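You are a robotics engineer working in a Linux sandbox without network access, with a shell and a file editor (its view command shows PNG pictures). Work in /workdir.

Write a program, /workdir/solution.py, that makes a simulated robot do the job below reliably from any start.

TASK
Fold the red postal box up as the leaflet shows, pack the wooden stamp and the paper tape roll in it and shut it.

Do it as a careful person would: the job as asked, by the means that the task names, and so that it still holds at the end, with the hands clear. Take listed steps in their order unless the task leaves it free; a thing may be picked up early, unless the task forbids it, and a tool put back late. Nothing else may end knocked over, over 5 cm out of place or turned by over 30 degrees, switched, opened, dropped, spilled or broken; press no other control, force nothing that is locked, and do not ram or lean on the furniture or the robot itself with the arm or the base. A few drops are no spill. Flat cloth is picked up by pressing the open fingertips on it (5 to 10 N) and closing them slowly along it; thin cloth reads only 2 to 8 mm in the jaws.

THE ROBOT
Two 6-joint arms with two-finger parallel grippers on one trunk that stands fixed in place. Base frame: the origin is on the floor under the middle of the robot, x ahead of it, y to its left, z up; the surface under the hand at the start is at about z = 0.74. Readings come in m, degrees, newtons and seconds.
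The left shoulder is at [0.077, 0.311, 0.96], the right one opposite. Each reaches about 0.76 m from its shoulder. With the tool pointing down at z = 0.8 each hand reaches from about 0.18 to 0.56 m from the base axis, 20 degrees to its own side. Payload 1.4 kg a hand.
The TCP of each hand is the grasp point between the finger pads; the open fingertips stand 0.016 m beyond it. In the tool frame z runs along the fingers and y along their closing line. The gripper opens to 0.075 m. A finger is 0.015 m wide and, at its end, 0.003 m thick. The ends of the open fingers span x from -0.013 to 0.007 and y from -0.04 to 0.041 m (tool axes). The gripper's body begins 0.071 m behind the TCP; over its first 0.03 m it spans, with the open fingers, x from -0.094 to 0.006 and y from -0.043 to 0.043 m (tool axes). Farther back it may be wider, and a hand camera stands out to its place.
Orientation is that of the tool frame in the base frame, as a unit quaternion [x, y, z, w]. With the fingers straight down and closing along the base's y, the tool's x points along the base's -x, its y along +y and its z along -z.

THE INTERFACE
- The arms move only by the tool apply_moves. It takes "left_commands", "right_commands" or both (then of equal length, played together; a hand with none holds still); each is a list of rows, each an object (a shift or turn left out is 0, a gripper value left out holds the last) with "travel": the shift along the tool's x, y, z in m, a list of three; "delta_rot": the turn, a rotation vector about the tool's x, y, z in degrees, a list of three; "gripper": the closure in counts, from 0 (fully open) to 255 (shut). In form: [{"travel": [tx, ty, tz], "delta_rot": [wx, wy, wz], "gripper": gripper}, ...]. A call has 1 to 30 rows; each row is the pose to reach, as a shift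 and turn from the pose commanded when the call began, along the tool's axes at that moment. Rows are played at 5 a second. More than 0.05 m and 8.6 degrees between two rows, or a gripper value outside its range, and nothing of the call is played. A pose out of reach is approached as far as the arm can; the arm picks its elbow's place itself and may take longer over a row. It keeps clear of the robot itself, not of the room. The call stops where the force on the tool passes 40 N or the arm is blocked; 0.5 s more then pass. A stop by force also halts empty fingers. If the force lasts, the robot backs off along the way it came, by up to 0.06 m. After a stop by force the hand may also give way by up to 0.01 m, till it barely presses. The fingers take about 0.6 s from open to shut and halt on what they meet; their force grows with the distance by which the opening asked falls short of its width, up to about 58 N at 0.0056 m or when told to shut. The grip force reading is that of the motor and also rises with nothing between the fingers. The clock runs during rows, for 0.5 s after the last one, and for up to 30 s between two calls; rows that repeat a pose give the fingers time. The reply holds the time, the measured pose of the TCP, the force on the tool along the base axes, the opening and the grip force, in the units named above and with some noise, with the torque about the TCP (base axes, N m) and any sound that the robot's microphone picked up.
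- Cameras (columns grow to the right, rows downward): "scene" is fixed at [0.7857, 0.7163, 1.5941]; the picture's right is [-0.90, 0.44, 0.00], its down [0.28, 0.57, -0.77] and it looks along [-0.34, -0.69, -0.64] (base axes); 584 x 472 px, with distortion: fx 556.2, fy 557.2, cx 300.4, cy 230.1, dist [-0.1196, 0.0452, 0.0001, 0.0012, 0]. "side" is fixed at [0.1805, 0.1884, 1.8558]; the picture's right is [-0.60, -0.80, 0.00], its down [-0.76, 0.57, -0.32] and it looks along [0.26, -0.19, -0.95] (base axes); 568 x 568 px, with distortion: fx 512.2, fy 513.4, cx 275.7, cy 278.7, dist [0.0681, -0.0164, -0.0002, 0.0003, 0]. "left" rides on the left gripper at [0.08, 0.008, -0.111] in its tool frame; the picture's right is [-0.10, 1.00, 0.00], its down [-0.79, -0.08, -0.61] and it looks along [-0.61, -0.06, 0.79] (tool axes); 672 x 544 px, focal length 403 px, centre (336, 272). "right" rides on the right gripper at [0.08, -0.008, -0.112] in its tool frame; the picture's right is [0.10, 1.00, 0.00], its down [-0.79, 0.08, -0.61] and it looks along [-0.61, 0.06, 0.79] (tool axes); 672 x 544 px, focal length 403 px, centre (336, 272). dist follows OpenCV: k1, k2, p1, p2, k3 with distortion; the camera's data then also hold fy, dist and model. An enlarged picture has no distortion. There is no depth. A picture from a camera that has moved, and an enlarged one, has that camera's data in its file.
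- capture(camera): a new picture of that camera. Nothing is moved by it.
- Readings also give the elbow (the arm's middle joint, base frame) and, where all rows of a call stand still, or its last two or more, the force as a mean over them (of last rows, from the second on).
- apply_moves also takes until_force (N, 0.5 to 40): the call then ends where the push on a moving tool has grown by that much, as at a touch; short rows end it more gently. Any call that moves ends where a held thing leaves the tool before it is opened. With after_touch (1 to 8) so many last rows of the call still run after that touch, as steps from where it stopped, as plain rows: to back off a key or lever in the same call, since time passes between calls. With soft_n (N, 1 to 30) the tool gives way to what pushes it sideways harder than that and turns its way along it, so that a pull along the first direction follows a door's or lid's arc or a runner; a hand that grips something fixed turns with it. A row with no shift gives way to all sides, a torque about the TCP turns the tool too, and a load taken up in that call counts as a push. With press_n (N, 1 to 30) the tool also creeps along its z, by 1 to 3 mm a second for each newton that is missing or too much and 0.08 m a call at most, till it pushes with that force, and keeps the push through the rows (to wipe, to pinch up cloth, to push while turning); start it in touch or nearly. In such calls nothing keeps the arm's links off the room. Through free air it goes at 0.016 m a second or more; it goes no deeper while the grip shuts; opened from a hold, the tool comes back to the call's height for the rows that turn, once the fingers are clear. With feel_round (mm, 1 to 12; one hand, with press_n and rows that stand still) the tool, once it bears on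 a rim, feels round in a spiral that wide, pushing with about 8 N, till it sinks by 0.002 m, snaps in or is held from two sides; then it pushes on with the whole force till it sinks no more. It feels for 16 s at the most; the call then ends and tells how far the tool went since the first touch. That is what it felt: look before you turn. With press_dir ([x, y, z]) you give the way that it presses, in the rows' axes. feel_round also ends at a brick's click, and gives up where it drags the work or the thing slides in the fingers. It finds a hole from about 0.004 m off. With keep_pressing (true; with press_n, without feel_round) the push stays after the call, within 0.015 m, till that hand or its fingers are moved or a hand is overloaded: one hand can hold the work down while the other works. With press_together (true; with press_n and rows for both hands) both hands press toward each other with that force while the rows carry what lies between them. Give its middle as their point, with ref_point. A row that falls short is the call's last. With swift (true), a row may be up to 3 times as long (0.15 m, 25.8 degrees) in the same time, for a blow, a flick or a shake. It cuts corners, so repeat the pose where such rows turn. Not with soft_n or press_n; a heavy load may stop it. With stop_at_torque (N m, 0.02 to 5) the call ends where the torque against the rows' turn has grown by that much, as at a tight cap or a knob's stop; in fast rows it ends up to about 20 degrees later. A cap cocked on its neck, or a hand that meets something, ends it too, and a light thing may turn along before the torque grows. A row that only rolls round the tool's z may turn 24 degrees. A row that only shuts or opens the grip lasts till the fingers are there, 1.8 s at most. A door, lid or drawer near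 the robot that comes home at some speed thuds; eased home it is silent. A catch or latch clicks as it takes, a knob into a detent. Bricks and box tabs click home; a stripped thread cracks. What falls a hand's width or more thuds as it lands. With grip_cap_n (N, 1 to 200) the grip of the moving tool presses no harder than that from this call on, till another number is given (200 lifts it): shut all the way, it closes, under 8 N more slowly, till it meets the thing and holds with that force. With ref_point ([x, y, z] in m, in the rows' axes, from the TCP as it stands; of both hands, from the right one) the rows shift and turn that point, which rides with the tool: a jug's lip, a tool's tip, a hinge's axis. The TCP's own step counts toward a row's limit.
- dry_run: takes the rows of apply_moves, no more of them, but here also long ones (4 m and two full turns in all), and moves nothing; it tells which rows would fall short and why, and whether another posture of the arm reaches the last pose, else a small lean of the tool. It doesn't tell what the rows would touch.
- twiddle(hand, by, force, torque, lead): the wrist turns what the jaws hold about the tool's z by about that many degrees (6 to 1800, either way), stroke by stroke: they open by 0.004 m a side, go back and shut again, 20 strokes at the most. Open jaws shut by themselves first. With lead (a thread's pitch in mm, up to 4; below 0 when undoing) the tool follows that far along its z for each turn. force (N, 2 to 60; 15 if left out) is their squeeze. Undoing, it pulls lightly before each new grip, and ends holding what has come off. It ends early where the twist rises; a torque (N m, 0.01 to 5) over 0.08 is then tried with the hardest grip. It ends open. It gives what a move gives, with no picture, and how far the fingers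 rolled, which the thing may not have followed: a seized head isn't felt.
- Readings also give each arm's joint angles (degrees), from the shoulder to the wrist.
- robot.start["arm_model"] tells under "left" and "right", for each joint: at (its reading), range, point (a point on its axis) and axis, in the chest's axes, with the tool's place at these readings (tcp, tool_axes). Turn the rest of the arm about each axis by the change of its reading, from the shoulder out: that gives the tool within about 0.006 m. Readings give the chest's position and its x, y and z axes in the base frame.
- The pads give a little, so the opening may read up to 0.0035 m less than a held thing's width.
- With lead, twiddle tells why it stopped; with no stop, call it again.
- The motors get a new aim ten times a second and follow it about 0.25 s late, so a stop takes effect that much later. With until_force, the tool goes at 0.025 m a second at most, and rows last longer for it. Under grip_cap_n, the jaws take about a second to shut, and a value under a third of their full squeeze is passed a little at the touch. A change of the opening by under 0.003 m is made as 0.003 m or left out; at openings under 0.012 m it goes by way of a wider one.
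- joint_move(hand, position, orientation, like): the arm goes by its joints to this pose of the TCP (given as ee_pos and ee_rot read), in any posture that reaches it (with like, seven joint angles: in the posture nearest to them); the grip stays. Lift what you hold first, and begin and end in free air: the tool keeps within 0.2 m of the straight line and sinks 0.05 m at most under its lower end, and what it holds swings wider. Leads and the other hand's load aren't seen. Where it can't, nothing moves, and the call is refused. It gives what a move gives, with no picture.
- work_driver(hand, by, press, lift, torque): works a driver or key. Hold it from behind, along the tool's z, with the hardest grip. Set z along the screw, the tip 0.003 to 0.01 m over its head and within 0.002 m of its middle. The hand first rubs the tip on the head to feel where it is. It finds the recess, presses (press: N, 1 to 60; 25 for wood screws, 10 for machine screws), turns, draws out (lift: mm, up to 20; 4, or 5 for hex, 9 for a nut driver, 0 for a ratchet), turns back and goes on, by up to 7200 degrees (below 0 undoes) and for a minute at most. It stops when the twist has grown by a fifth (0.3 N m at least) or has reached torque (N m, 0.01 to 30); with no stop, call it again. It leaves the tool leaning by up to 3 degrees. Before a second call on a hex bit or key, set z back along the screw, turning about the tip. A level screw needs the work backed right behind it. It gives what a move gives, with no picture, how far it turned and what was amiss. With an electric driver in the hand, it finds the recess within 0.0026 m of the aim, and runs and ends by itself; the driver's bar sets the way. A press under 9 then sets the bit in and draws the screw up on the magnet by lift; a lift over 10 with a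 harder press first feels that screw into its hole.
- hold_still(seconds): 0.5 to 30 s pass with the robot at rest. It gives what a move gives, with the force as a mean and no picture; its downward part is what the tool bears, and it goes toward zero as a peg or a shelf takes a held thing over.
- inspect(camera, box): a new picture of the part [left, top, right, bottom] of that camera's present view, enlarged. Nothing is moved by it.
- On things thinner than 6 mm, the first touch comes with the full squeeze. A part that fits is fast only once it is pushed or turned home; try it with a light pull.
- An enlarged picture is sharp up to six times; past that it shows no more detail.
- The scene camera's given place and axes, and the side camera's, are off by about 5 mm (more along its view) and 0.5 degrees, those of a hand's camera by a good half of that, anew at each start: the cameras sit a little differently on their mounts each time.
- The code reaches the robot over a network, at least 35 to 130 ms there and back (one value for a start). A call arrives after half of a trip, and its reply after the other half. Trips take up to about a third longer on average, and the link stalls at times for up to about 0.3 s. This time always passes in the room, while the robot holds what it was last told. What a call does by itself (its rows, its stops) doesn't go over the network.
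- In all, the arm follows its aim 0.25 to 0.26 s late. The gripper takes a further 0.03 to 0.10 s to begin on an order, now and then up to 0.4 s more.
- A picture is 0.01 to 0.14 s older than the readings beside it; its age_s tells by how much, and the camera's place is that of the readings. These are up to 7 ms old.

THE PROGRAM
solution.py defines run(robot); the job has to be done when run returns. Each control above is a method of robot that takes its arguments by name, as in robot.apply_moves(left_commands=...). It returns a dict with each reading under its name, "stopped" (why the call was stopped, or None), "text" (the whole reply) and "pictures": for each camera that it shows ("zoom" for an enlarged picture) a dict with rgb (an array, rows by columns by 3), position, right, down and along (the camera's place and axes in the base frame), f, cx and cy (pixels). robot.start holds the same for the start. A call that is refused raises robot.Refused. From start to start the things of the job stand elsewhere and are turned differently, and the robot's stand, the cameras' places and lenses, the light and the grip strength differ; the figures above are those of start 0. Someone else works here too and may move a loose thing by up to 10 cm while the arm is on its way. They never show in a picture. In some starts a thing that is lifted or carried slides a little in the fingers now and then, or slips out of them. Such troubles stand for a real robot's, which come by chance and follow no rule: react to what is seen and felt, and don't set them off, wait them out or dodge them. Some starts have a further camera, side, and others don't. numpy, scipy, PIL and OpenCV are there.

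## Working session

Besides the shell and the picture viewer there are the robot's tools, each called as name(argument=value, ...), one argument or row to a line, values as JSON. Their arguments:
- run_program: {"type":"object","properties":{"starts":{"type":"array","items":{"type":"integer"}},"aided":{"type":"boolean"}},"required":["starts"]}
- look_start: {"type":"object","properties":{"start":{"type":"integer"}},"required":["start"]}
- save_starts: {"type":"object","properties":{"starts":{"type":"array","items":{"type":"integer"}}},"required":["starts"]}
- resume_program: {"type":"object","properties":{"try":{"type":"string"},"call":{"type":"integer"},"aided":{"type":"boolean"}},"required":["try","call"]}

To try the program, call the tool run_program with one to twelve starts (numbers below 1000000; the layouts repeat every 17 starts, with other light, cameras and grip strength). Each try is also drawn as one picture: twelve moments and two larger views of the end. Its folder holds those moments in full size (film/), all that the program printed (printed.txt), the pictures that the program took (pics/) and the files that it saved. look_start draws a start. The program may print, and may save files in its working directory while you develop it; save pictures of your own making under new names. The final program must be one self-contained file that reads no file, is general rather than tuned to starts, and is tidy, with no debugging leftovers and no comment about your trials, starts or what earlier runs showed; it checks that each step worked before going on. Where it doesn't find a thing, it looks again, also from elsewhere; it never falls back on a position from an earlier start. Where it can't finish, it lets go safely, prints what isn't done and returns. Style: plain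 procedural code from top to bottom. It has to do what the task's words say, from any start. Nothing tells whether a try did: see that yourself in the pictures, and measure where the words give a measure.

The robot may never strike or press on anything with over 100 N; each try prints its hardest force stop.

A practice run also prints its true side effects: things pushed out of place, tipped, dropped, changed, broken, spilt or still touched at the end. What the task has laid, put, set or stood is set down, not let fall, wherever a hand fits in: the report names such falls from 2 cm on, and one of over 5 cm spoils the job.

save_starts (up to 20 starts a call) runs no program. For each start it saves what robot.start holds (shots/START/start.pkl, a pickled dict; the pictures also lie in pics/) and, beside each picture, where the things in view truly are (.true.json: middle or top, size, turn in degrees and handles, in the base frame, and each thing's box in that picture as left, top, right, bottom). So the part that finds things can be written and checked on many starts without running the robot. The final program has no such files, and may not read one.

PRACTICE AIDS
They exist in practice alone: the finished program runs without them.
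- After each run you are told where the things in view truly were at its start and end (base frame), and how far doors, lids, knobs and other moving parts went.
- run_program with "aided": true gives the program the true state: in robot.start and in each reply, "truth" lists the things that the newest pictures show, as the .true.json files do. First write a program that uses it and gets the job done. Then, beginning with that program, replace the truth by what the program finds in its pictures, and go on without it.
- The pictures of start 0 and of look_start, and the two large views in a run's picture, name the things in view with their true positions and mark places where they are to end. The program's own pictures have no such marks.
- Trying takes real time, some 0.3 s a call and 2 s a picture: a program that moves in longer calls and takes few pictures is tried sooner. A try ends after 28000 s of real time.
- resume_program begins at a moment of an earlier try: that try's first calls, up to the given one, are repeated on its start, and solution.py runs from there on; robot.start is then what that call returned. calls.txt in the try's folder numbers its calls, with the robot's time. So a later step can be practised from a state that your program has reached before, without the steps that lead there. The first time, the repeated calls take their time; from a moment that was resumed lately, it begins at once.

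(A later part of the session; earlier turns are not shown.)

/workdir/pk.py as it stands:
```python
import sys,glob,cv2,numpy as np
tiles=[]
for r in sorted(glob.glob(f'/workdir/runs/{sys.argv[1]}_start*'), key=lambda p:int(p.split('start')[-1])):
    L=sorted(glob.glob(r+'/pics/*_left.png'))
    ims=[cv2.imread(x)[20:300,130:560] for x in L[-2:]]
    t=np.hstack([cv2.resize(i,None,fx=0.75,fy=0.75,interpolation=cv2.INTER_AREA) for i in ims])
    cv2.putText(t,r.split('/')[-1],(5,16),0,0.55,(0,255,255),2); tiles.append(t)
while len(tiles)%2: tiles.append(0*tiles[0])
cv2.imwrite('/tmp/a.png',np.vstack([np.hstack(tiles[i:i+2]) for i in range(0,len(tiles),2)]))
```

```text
truly, at the start (base frame, m): red postal box middle [0.45, -0.014, 0.741], turned -72.0 degrees; wooden stamp middle [0.509, 0.265, 0.749], turned 17.0 degrees; red postal box inside top [0.452, -0.014, 0.743], turned -72.0 degrees; paper tape roll middle [0.497, -0.227, 0.749], turned 88.0 degrees; red postal box right front ear middle [0.393, -0.144, 0.741], turned to -0.0 degrees (shut 90.0, open 0.0)
truly, at the end (base frame, m): red postal box middle [0.341, 0.007, 0.741], turned -92.0 degrees; wooden stamp middle [0.35, 0.04, 0.752], turned -46.0 degrees; red postal box inside top [0.342, 0.007, 0.743], turned -92.0 degrees; paper tape roll middle [0.346, -0.029, 0.752], turned 115.0 degrees; red postal box left side middle [0.344, 0.089, 0.766], turned to 89.7 degrees (shut 90.0, open 0.0); red postal box left lid wing middle [0.348, 0.084, 0.768], turned to 87.8 degrees (shut 90.0, open 0.0); red postal box right side middle [0.338, -0.075, 0.766], turned to 89.7 degrees (shut 90.0, open 0.0); red postal box left front ear middle [0.277, 0.062, 0.766], turned to 89.6 degrees (shut 90.0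, open 0.0); red postal box right lid wing middle [0.342, -0.071, 0.768], turned to 87.8 degrees (shut 90.0, open 0.0); red postal box right front ear middle [0.273, -0.043, 0.766], turned to 89.6 degrees (shut 90.0, open 0.0); red postal box left back ear middle [0.409, 0.059, 0.766], turned to 89.4 degrees (shut 90.0, open 0.0); red postal box right back ear middle [0.404, -0.05, 0.766], turned to 89.4 degrees (shut 90.0, open 0.0); red postal box wall top middle [0.275, 0.01, 0.79], turned to 90.4 degrees (shut 90.0, open 0.0); red postal box lid middle [0.347, 0.007, 0.786], turned to 95.0 degrees (shut 90.0, open 0.0); red postal box front wall middle [0.271, 0.01, 0.766], turned to 89.5 degrees (shut 90.0, open 0.0); red postal box inner wall middle [0.278, 0.009, 0.766], turned to 89.9 degrees (shut 90.0, open 0.0)
truly, parts that move: red postal box right front ear turns from 90 (shut) to 0 (open) degrees: -0 at the start, -27.8 to 153.7 on the way, 89.6 at the end; red postal box left side turns from 90 (shut) to 0 (open) degrees: -0 at the start, -0 to 142.7 on the way, 89.7 at the end; red postal box inner wall turns from 90 (shut) to 0 (open) degrees: -0 at the start, -0 to 110.1 on the way, 89.9 at the end; red postal box left front ear turns from 90 (shut) to 0 (open) degrees: -0 at the start, -18.2 to 148.6 on the way, 89.6 at the end; red postal box wall top turns from 90 (shut) to 0 (open) degrees: -0 at the start, -0 to 98.3 on the way, 90.4 at the end; red postal box right side turns from 90 (shut) to 0 (open) degrees: -0 at the start, -0 to 146.1 on the way, 89.7 at the end; red postal box left back ear turns from 90 (shut) to 0 (open) degrees: 0 at the start, -18.2 to 151.8 on the way, 89.4 at the end; red postal box front wall turns from 90 (shut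) to 0 (open) degrees: -0 at the start, -0.1 to 90.7 on the way, 89.5 at the end
The box is folded, packed and shut.

start 5047: the program ran to its end; ended at 768 s after 390 calls; force stops 0; side effects: none; picture: runs/070_start5047/film.png
truly, at the start (base frame, m): red postal box middle [0.456, -0.052, 0.741], turned -69.0 degrees; wooden stamp middle [0.41, 0.122, 0.749], turned 22.0 degrees; red postal box inside top [0.457, -0.051, 0.743], turned -69.0 degrees; paper tape roll middle [0.394, -0.327, 0.749], turned 122.0 degrees; red postal box left front ear middle [0.33, 0.014, 0.741], turned to -0.0 degrees (shut 90.0, open 0.0); red postal box left side middle [0.419, 0.047, 0.741], turned to -0.0 degrees (shut 90.0, open 0.0); red postal box right front ear middle [0.404, -0.184, 0.741], turned to -0.0 degrees (shut 90.0, open 0.0); red postal box inner wall middle [0.317, -0.103, 0.741], turned to 0.0 degrees (shut 90.0, open 0.0); red postal box wall top middle [0.343, -0.094, 0.741], turned to -0.0 degrees (shut 90.0, open 0.0); red postal box front wall middle [0.368, -0.084, 0.741], turned to -0.0 degrees (shut 90.0, open 0.0); red postal box left back ear middle [0.505, 0.08, 0.741], turned to 0.0 degrees (shut 90.0, open 0.0); red postal box right side middle [0.493, -0.151, 0.741], turned to -0.0 degrees (shut 90.0, open 0.0); red postal box back wall middle [0.543, -0.019, 0.741], turned to -0.0 degrees (shut 90.0, open 0.0); red postal box left lid wing middle [0.595, 0.102, 0.741], turned to 0.0 degrees (shut 90.0, open 0.0); red postal box right back ear middle [0.579, -0.118, 0.741], turned to 0.0 degrees (shut 90.0, open 0.0); red postal box lid middle [0.625, 0.012, 0.741], turned to 0.0 degrees (shut 90.0, open 0.0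)
truly, at the end (base frame, m): red postal box middle [0.346, 0.007, 0.741], turned -89.0 degrees; wooden stamp middle [0.353, 0.043, 0.752], turned -41.0 degrees; red postal box inside top [0.348, 0.007, 0.743], turned -89.0 degrees; paper tape roll middle [0.355, -0.026, 0.752], turned 164.0 degrees; red postal box left side middle [0.345, 0.089, 0.766], turned to 89.7 degrees (shut 90.0, open 0.0); red postal box right side middle [0.347, -0.075, 0.766], turned to 89.7 degrees (shut 90.0, open 0.0); red postal box left lid wing middle [0.349, 0.085, 0.768], turned to 87.8 degrees (shut 90.0, open 0.0); red postal box right lid wing middle [0.352, -0.069, 0.768], turned to 92.4 degrees (shut 90.0, open 0.0); red postal box left front ear middle [0.279, 0.058, 0.766], turned to 89.6 degrees (shut 90.0, open 0.0); red postal box right front ear middle [0.281, -0.046, 0.766], turned to 89.6 degrees (shut 90.0, open 0.0); red postal box left back ear middle [0.411, 0.063, 0.766], turned to 89.5 degrees (shut 90.0, open 0.0); red postal box right back ear middle [0.413, -0.047, 0.766], turned to 89.5 degrees (shut 90.0, open 0.0); red postal box wall top middle [0.28, 0.006, 0.79], turned to 89.0 degrees (shut 90.0, open 0.0); red postal box lid middle [0.353, 0.007, 0.786], turned to 94.8 degrees (shut 90.0, open 0.0); red postal box front wall middle [0.277, 0.006, 0.766], turned to 89.4 degrees (shut 90.0, open 0.0); red postal box inner wall middle [0.284, 0.006, 0.766], turned to 90.2 degrees (shut 90.0, open 0.0)
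truly, parts that move: red postal box left front ear turns from 90 (shut) to 0 (open) degrees: -0 at the start, -24 to 150.8 on the way, 89.6 at the end; red postal box left side turns from 90 (shut) to 0 (open) degrees: -0 at the start, -0.1 to 144.7 on the way, 89.7 at the end; red postal box right front ear turns from 90 (shut) to 0 (open) degrees: -0 at the start, -25.3 to 152.1 on the way, 89.6 at the end; red postal box inner wall turns from 90 (shut) to 0 (open) degrees: 0 at the start, 0 to 110.1 on the way, 90.2 at the end; red postal box wall top turns from 90 (shut) to 0 (open) degrees: -0 at the start, -0 to 98.4 on the way, 89 at the end; red postal box front wall turns from 90 (shut) to 0 (open) degrees: -0 at the start, -0 to 90.7 on the way, 89.4 at the end; red postal box left back ear turns from 90 (shut) to 0 (open) degrees: 0 at the start, -23.9 to 156.2 on the way, 89.5 at the end; red postal box right side turns from 90 (shut) to 0 (open) degrees: -0 at the start, -0.2 to 145.2 on the way, 89.7 at the end
The box is folded, packed and shut.

start 6056: the program ran to its end; ended at 734 s after 368 calls; force stops 0; side effects: none; picture: runs/070_start6056/film.png
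truly, at the start (base frame, m): red postal box middle [0.45, -0.014, 0.741], turned -72.0 degrees; wooden stamp middle [0.509, 0.265, 0.749], turned 17.0 degrees; red postal box inside top [0.452, -0.014, 0.743], turned -72.0 degrees; paper tape roll middle [0.497, -0.227, 0.749], turned 88.0 degrees; red postal box right front ear middle [0.393, -0.144, 0.741], turned to -0.0 degrees (shut 90.0, open 0.0)
truly, at the end (base frame, m): red postal box middle [0.341, 0.004, 0.741], turned -92.0 degrees; wooden stamp middle [0.349, 0.037, 0.752], turned -46.0 degrees; red postal box inside top [0.343, 0.004, 0.743], turned -92.0 degrees; paper tape roll middle [0.346, -0.031, 0.752], turned 115.0 degrees; red postal box left side middle [0.344, 0.085, 0.766], turned to 89.8 degrees (shut 90.0, open 0.0); red postal box left lid wing middle [0.349, 0.081, 0.768], turned to 87.8 degrees (shut 90.0, open 0.0); red postal box right side middle [0.338, -0.078, 0.766], turned to 89.8 degrees (shut 90.0, open 0.0); red postal box right lid wing middle [0.343, -0.073, 0.768], turned to 92.3 degrees (shut 90.0, open 0.0); red postal box left front ear middle [0.277, 0.059, 0.766], turned to 89.6 degrees (shut 90.0, open 0.0); red postal box right front ear middle [0.273, -0.046, 0.766], turned to 89.6 degrees (shut 90.0, open 0.0); red postal box left back ear middle [0.409, 0.056, 0.766], turned to 89.4 degrees (shut 90.0, open 0.0); red postal box right back ear middle [0.405, -0.053, 0.766], turned to 89.4 degrees (shut 90.0, open 0.0); red postal box wall top middle [0.275, 0.006, 0.79], turned to 89.1 degrees (shut 90.0, open 0.0); red postal box lid middle [0.348, 0.004, 0.786], turned to 95.4 degrees (shut 90.0, open 0.0); red postal box inner wall middle [0.279, 0.006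, 0.766], turned to 90.1 degrees (shut 90.0, open 0.0); red postal box front wall middle [0.272, 0.007, 0.766], turned to 89.4 degrees (shut 90.0, open 0.0)
truly, parts that move: red postal box right front ear turns from 90 (shut) to 0 (open) degrees: -0 at the start, -27.2 to 153.2 on the way, 89.6 at the end; red postal box inner wall turns from 90 (shut) to 0 (open) degrees: -0 at the start, -0 to 109.4 on the way, 90.1 at the end; red postal box left side turns from 90 (shut) to 0 (open) degrees: -0 at the start, -0.1 to 143.7 on the way, 89.8 at the end; red postal box left front ear turns from 90 (shut) to 0 (open) degrees: -0 at the start, -21.3 to 152 on the way, 89.6 at the end; red postal box wall top turns from 90 (shut) to 0 (open) degrees: -0 at the start, -0 to 98.2 on the way, 89.1 at the end; red postal box right side turns from 90 (shut) to 0 (open) degrees: -0 at the start, -0.1 to 145.9 on the way, 89.8 at the end; red postal box left back ear turns from 90 (shut) to 0 (open) degrees: 0 at the start, -21.2 to 150.3 on the way, 89.4 at the end; red postal box front wall turns from 90 (shut) to 0 (open) degrees: -0 at the start, -0 to 90.6 on the way, 89.4 at the end
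The box is folded, packed and shut.

start 7068: the program ran to its end; ended at 736 s after 375 calls; force stops 0; side effects: none; picture: runs/070_start7068/film.png
truly, at the start (base frame, m): red postal box middle [0.439, 0.011, 0.741], turned -97.0 degrees; wooden stamp middle [0.509, 0.242, 0.749], turned 15.0 degrees; red postal box inside top [0.441, 0.011, 0.743], turned -97.0 degrees; paper tape roll middle [0.52, -0.21, 0.749], turned 89.0 degrees
truly, at the end (base frame, m): red postal box middle [0.337, 0.014, 0.741], turned -88.0 degrees; wooden stamp middle [0.343, 0.048, 0.752], turned -41.0 degrees; red postal box inside top [0.339, 0.014, 0.743], turned -88.0 degrees; paper tape roll middle [0.347, -0.022, 0.752], turned 117.0 degrees; red postal box left side middle [0.334, 0.095, 0.766], turned to 89.7 degrees (shut 90.0, open 0.0); red postal box left lid wing middle [0.339, 0.091, 0.768], turned to 88.1 degrees (shut 90.0, open 0.0); red postal box right side middle [0.34, -0.068, 0.766], turned to 89.7 degrees (shut 90.0, open 0.0); red postal box right lid wing middle [0.344, -0.062, 0.768], turned to 92.1 degrees (shut 90.0, open 0.0); red postal box left front ear middle [0.27, 0.064, 0.766], turned to 89.6 degrees (shut 90.0, open 0.0); red postal box right front ear middle [0.273, -0.041, 0.766], turned to 89.6 degrees (shut 90.0, open 0.0); red postal box left back ear middle [0.401, 0.071, 0.766], turned to 89.5 degrees (shut 90.0, open 0.0); red postal box right back ear middle [0.405, -0.039, 0.766], turned to 89.5 degrees (shut 90.0, open 0.0); red postal box wall top middle [0.271, 0.011, 0.79], turned to 89.1 degrees (shut 90.0, open 0.0); red postal box lid middle [0.344, 0.014, 0.786], turned to 94.7 degrees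 (shut 90.0, open 0.0); red postal box inner wall middle [0.275, 0.012, 0.766], turned to 90.0 degrees (shut 90.0, open 0.0); red postal box front wall middle [0.268, 0.011, 0.766], turned to 89.4 degrees (shut 90.0, open 0.0)
truly, parts that move: red postal box left front ear turns from 90 (shut) to 0 (open) degrees: -0 at the start, -27.9 to 152.1 on the way, 89.6 at the end; red postal box right front ear turns from 90 (shut) to 0 (open) degrees: -0 at the start, -24.9 to 154.3 on the way, 89.6 at the end; red postal box right side turns from 90 (shut) to 0 (open) degrees: -0 at the start, -0.1 to 145.1 on the way, 89.7 at the end; red postal box left side turns from 90 (shut) to 0 (open) degrees: -0 at the start, -0.1 to 146.7 on the way, 89.7 at the end; red postal box inner wall turns from 90 (shut) to 0 (open) degrees: -0 at the start, -0 to 109.7 on the way, 90 at the end; red postal box wall top turns from 90 (shut) to 0 (open) degrees: -0 at the start, -0 to 98.2 on the way, 89.1 at the end; red postal box right back ear turns from 90 (shut) to 0 (open) degrees: 0 at the start, -24.9 to 154.8 on the way, 89.5 at the end; red postal box front wall turns from 90 (shut) to 0 (open) degrees: -0 at the start, -0 to 90.6 on the way, 89.4 at the end
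The box is folded, packed and shut.
```

```bash
cd /workdir && python3 pk.py 070; cat runs/070_start*/printed.txt | sort | uniq -c
```

```text
     12 The box is folded, packed and shut.
```

View /tmp/a.png

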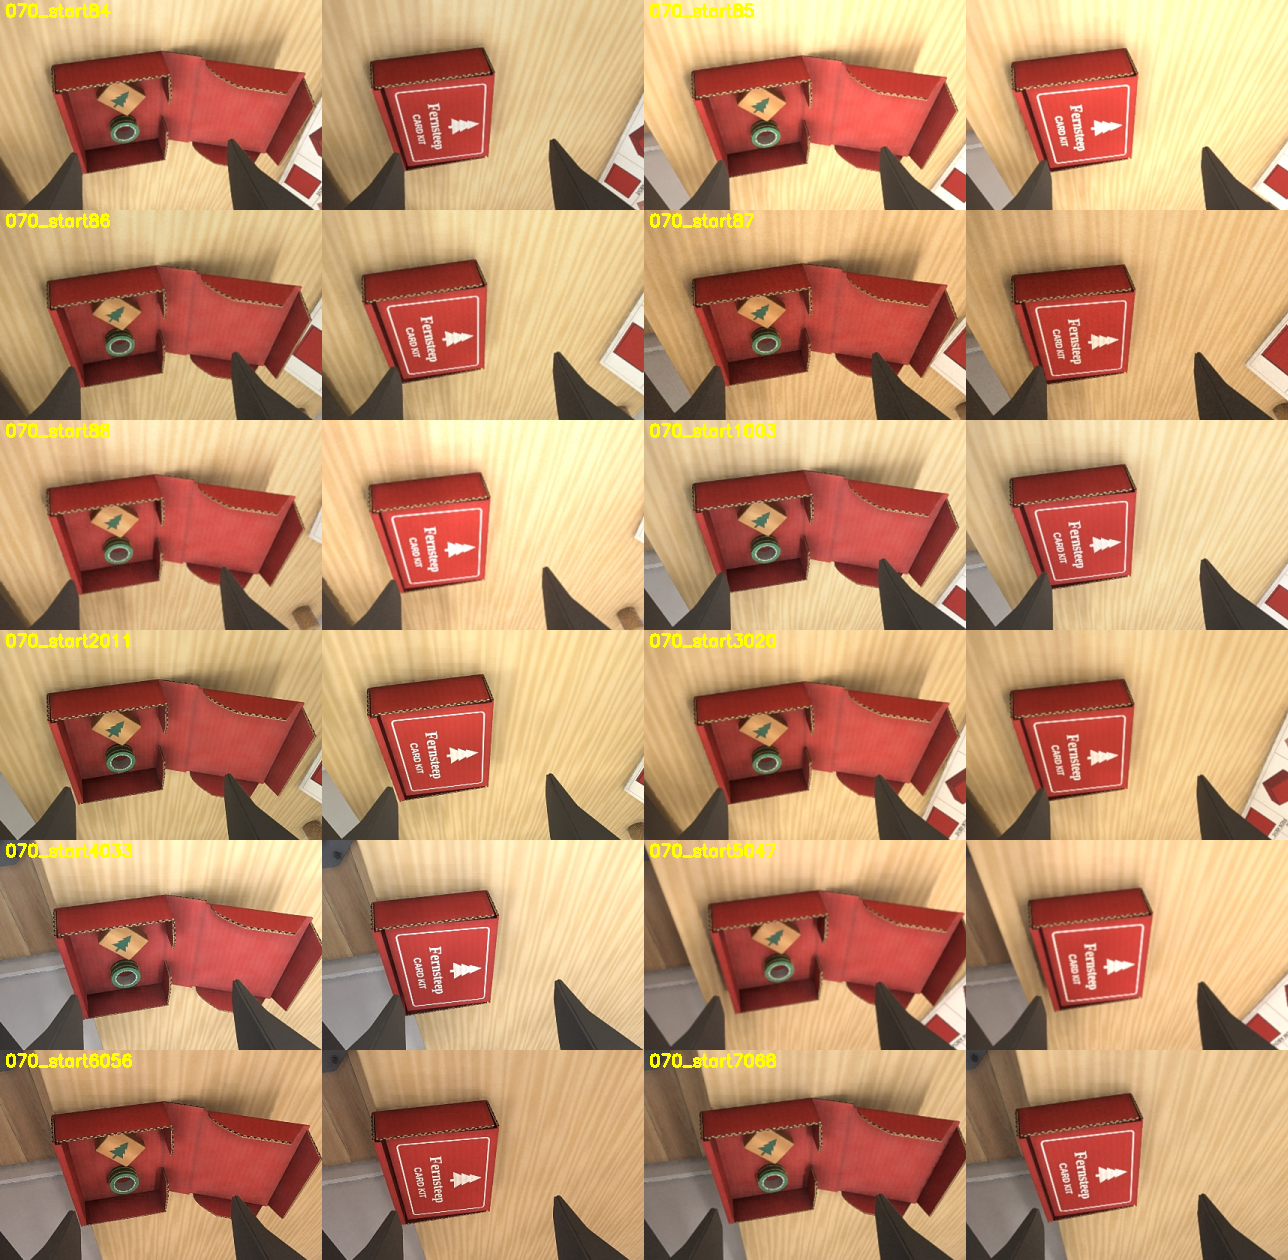

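```bash
cd /workdir && head -5 runs/070_start86/calls.txt; echo; cat runs/069_start*/calls.txt runs/070_start*/calls.txt | awk '{$1="";$2="";print}' | sed 's/[0-9.]\+/N/g' | cut -c1-110 | sort | uniq -c | sort -rn | head -20; for d in runs/069_start* runs/070_start*; do cmp -s $d/solution.py solution.py || echo "differs $d"; done; grep -nE "\bopen\(|pickle|truth|trial|#D|#F|import " solution.py; grep -n "#" solution.py | grep -v -- "-----"
```

```text
1 2.2 s apply_moves
2 2.4 s capture
3 2.5 s capture
4 6.5 s apply_moves
5 6.6 s capture

   7100   s apply_moves
   1752   s capture
    266   s hold_still
     44   s joint_move
10:import itertools
11:import re
13:import cv2
14:import numpy as np
15:from scipy.optimize import least_squares
16:from scipy.spatial import cKDTree
17:from scipy.spatial.transform import Rotation
25:STATE = {}  # what is known of the robot, the box and the things
26:ARM = {}  # the geometry of each arm
133:HALF = 0.0014  # half the card's thickness
235:JOINTS = [0, 1, 3, 4, 5, 6]  # the readings of the joints that move
244:# An arm's calibration holds its joints' offsets, the shift and turn of its base, its joints' sag under load and the
245:# turn of its camera. These are their likely sizes.
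1284:    # One finger leads the inner wall over; its mate comes down outside the front wall, and the two close on both walls.
1309:    # With the walls held lightly, the other hand presses on their top till both tabs have clicked.
1348:    stiff = np.interp(rest, [10, 50], [1, 0])  # a panel that was folded before gives way at first
1423:        # This lid would bend too soon and jam its wings on the ears, so shut fingers first push near its crease.
1454:    # The finger on the flap comes away, and the one on the lid presses it home.
1534:FRONT_X, LID_X = 0.384, 0.333  # where the box stands while its front and its lid are folded
1639:    STATE["shut_x"] = np.clip(nearest + 0.078, 0.335, 0.352)  # the table reaches at least as near as the blank lay
```

```bash
cd /workdir && for d in runs/069_start* runs/070_start*; do echo -n "$(basename $d): "; grep joint_move $d/calls.txt | awk 'NR%2==1{printf "%s@%ss ",$1,$2}'; echo; done; echo; for d in runs/068_start{66,67,70,71} runs/066_start* runs/067_start*; do [ -f $d/log.txt ] && { echo "== $d"; awk '/ DO /{s=$0} /STOPPED|out of reach/{print "   " s " :: " substr($0,1,170)}' $d/log.txt; }; done | head -70
```

```text
069_start72: 181@377.5s 
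069_start73: 191@381.2s 
069_start74: 187@371.0s 
069_start75: 188@379.6s 
069_start76: 224@446.1s 
069_start77: 173@353.9s 
069_start78: 
069_start79: 193@387.8s 
069_start80: 209@423.5s 
069_start81: 185@371.1s 
069_start82: 
069_start83: 197@386.2s 
070_start1003: 195@378.9s 
070_start2011: 180@373.2s 
070_start3020: 193@393.0s 
070_start4033: 179@366.6s 
070_start5047: 201@403.5s 
070_start6056: 179@370.1s 
070_start7068: 175@359.0s 
070_start84: 204@417.6s 
070_start85: 192@378.5s 
070_start86: 244@489.9s 
070_start87: 193@381.3s 
070_start88: 192@391.7s 

== runs/068_start66
   [170] DO roll_over right :: [182] STOPPED stopped in row 3 (right hand): the held thing left the tool; the commanded pose is now the measured one
   [170] DO roll_over right :: [184] STOPPED stopped in row 3 (right hand): the held thing left the tool; the commanded pose is now the measured one
== runs/068_start67
   [175] DO roll_over right :: [187] STOPPED stopped in row 3 (right hand): the held thing left the tool; the commanded pose is now the measured one
   [175] DO roll_over right :: [189] STOPPED stopped in row 3 (right hand): the held thing left the tool; the commanded pose is now the measured one
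== runs/068_start70
   [171] DO roll_over right :: [183] STOPPED stopped in row 3 (right hand): the held thing left the tool; the commanded pose is now the measured one
   [171] DO roll_over right :: [185] STOPPED stopped in row 3 (right hand): the held thing left the tool; the commanded pose is now the measured one
== runs/068_start71
   [156] DO roll_over right :: [169] STOPPED stopped in row 3 (right hand): the held thing left the tool; the commanded pose is now the measured one
== runs/066_start61
== runs/067_start61
```

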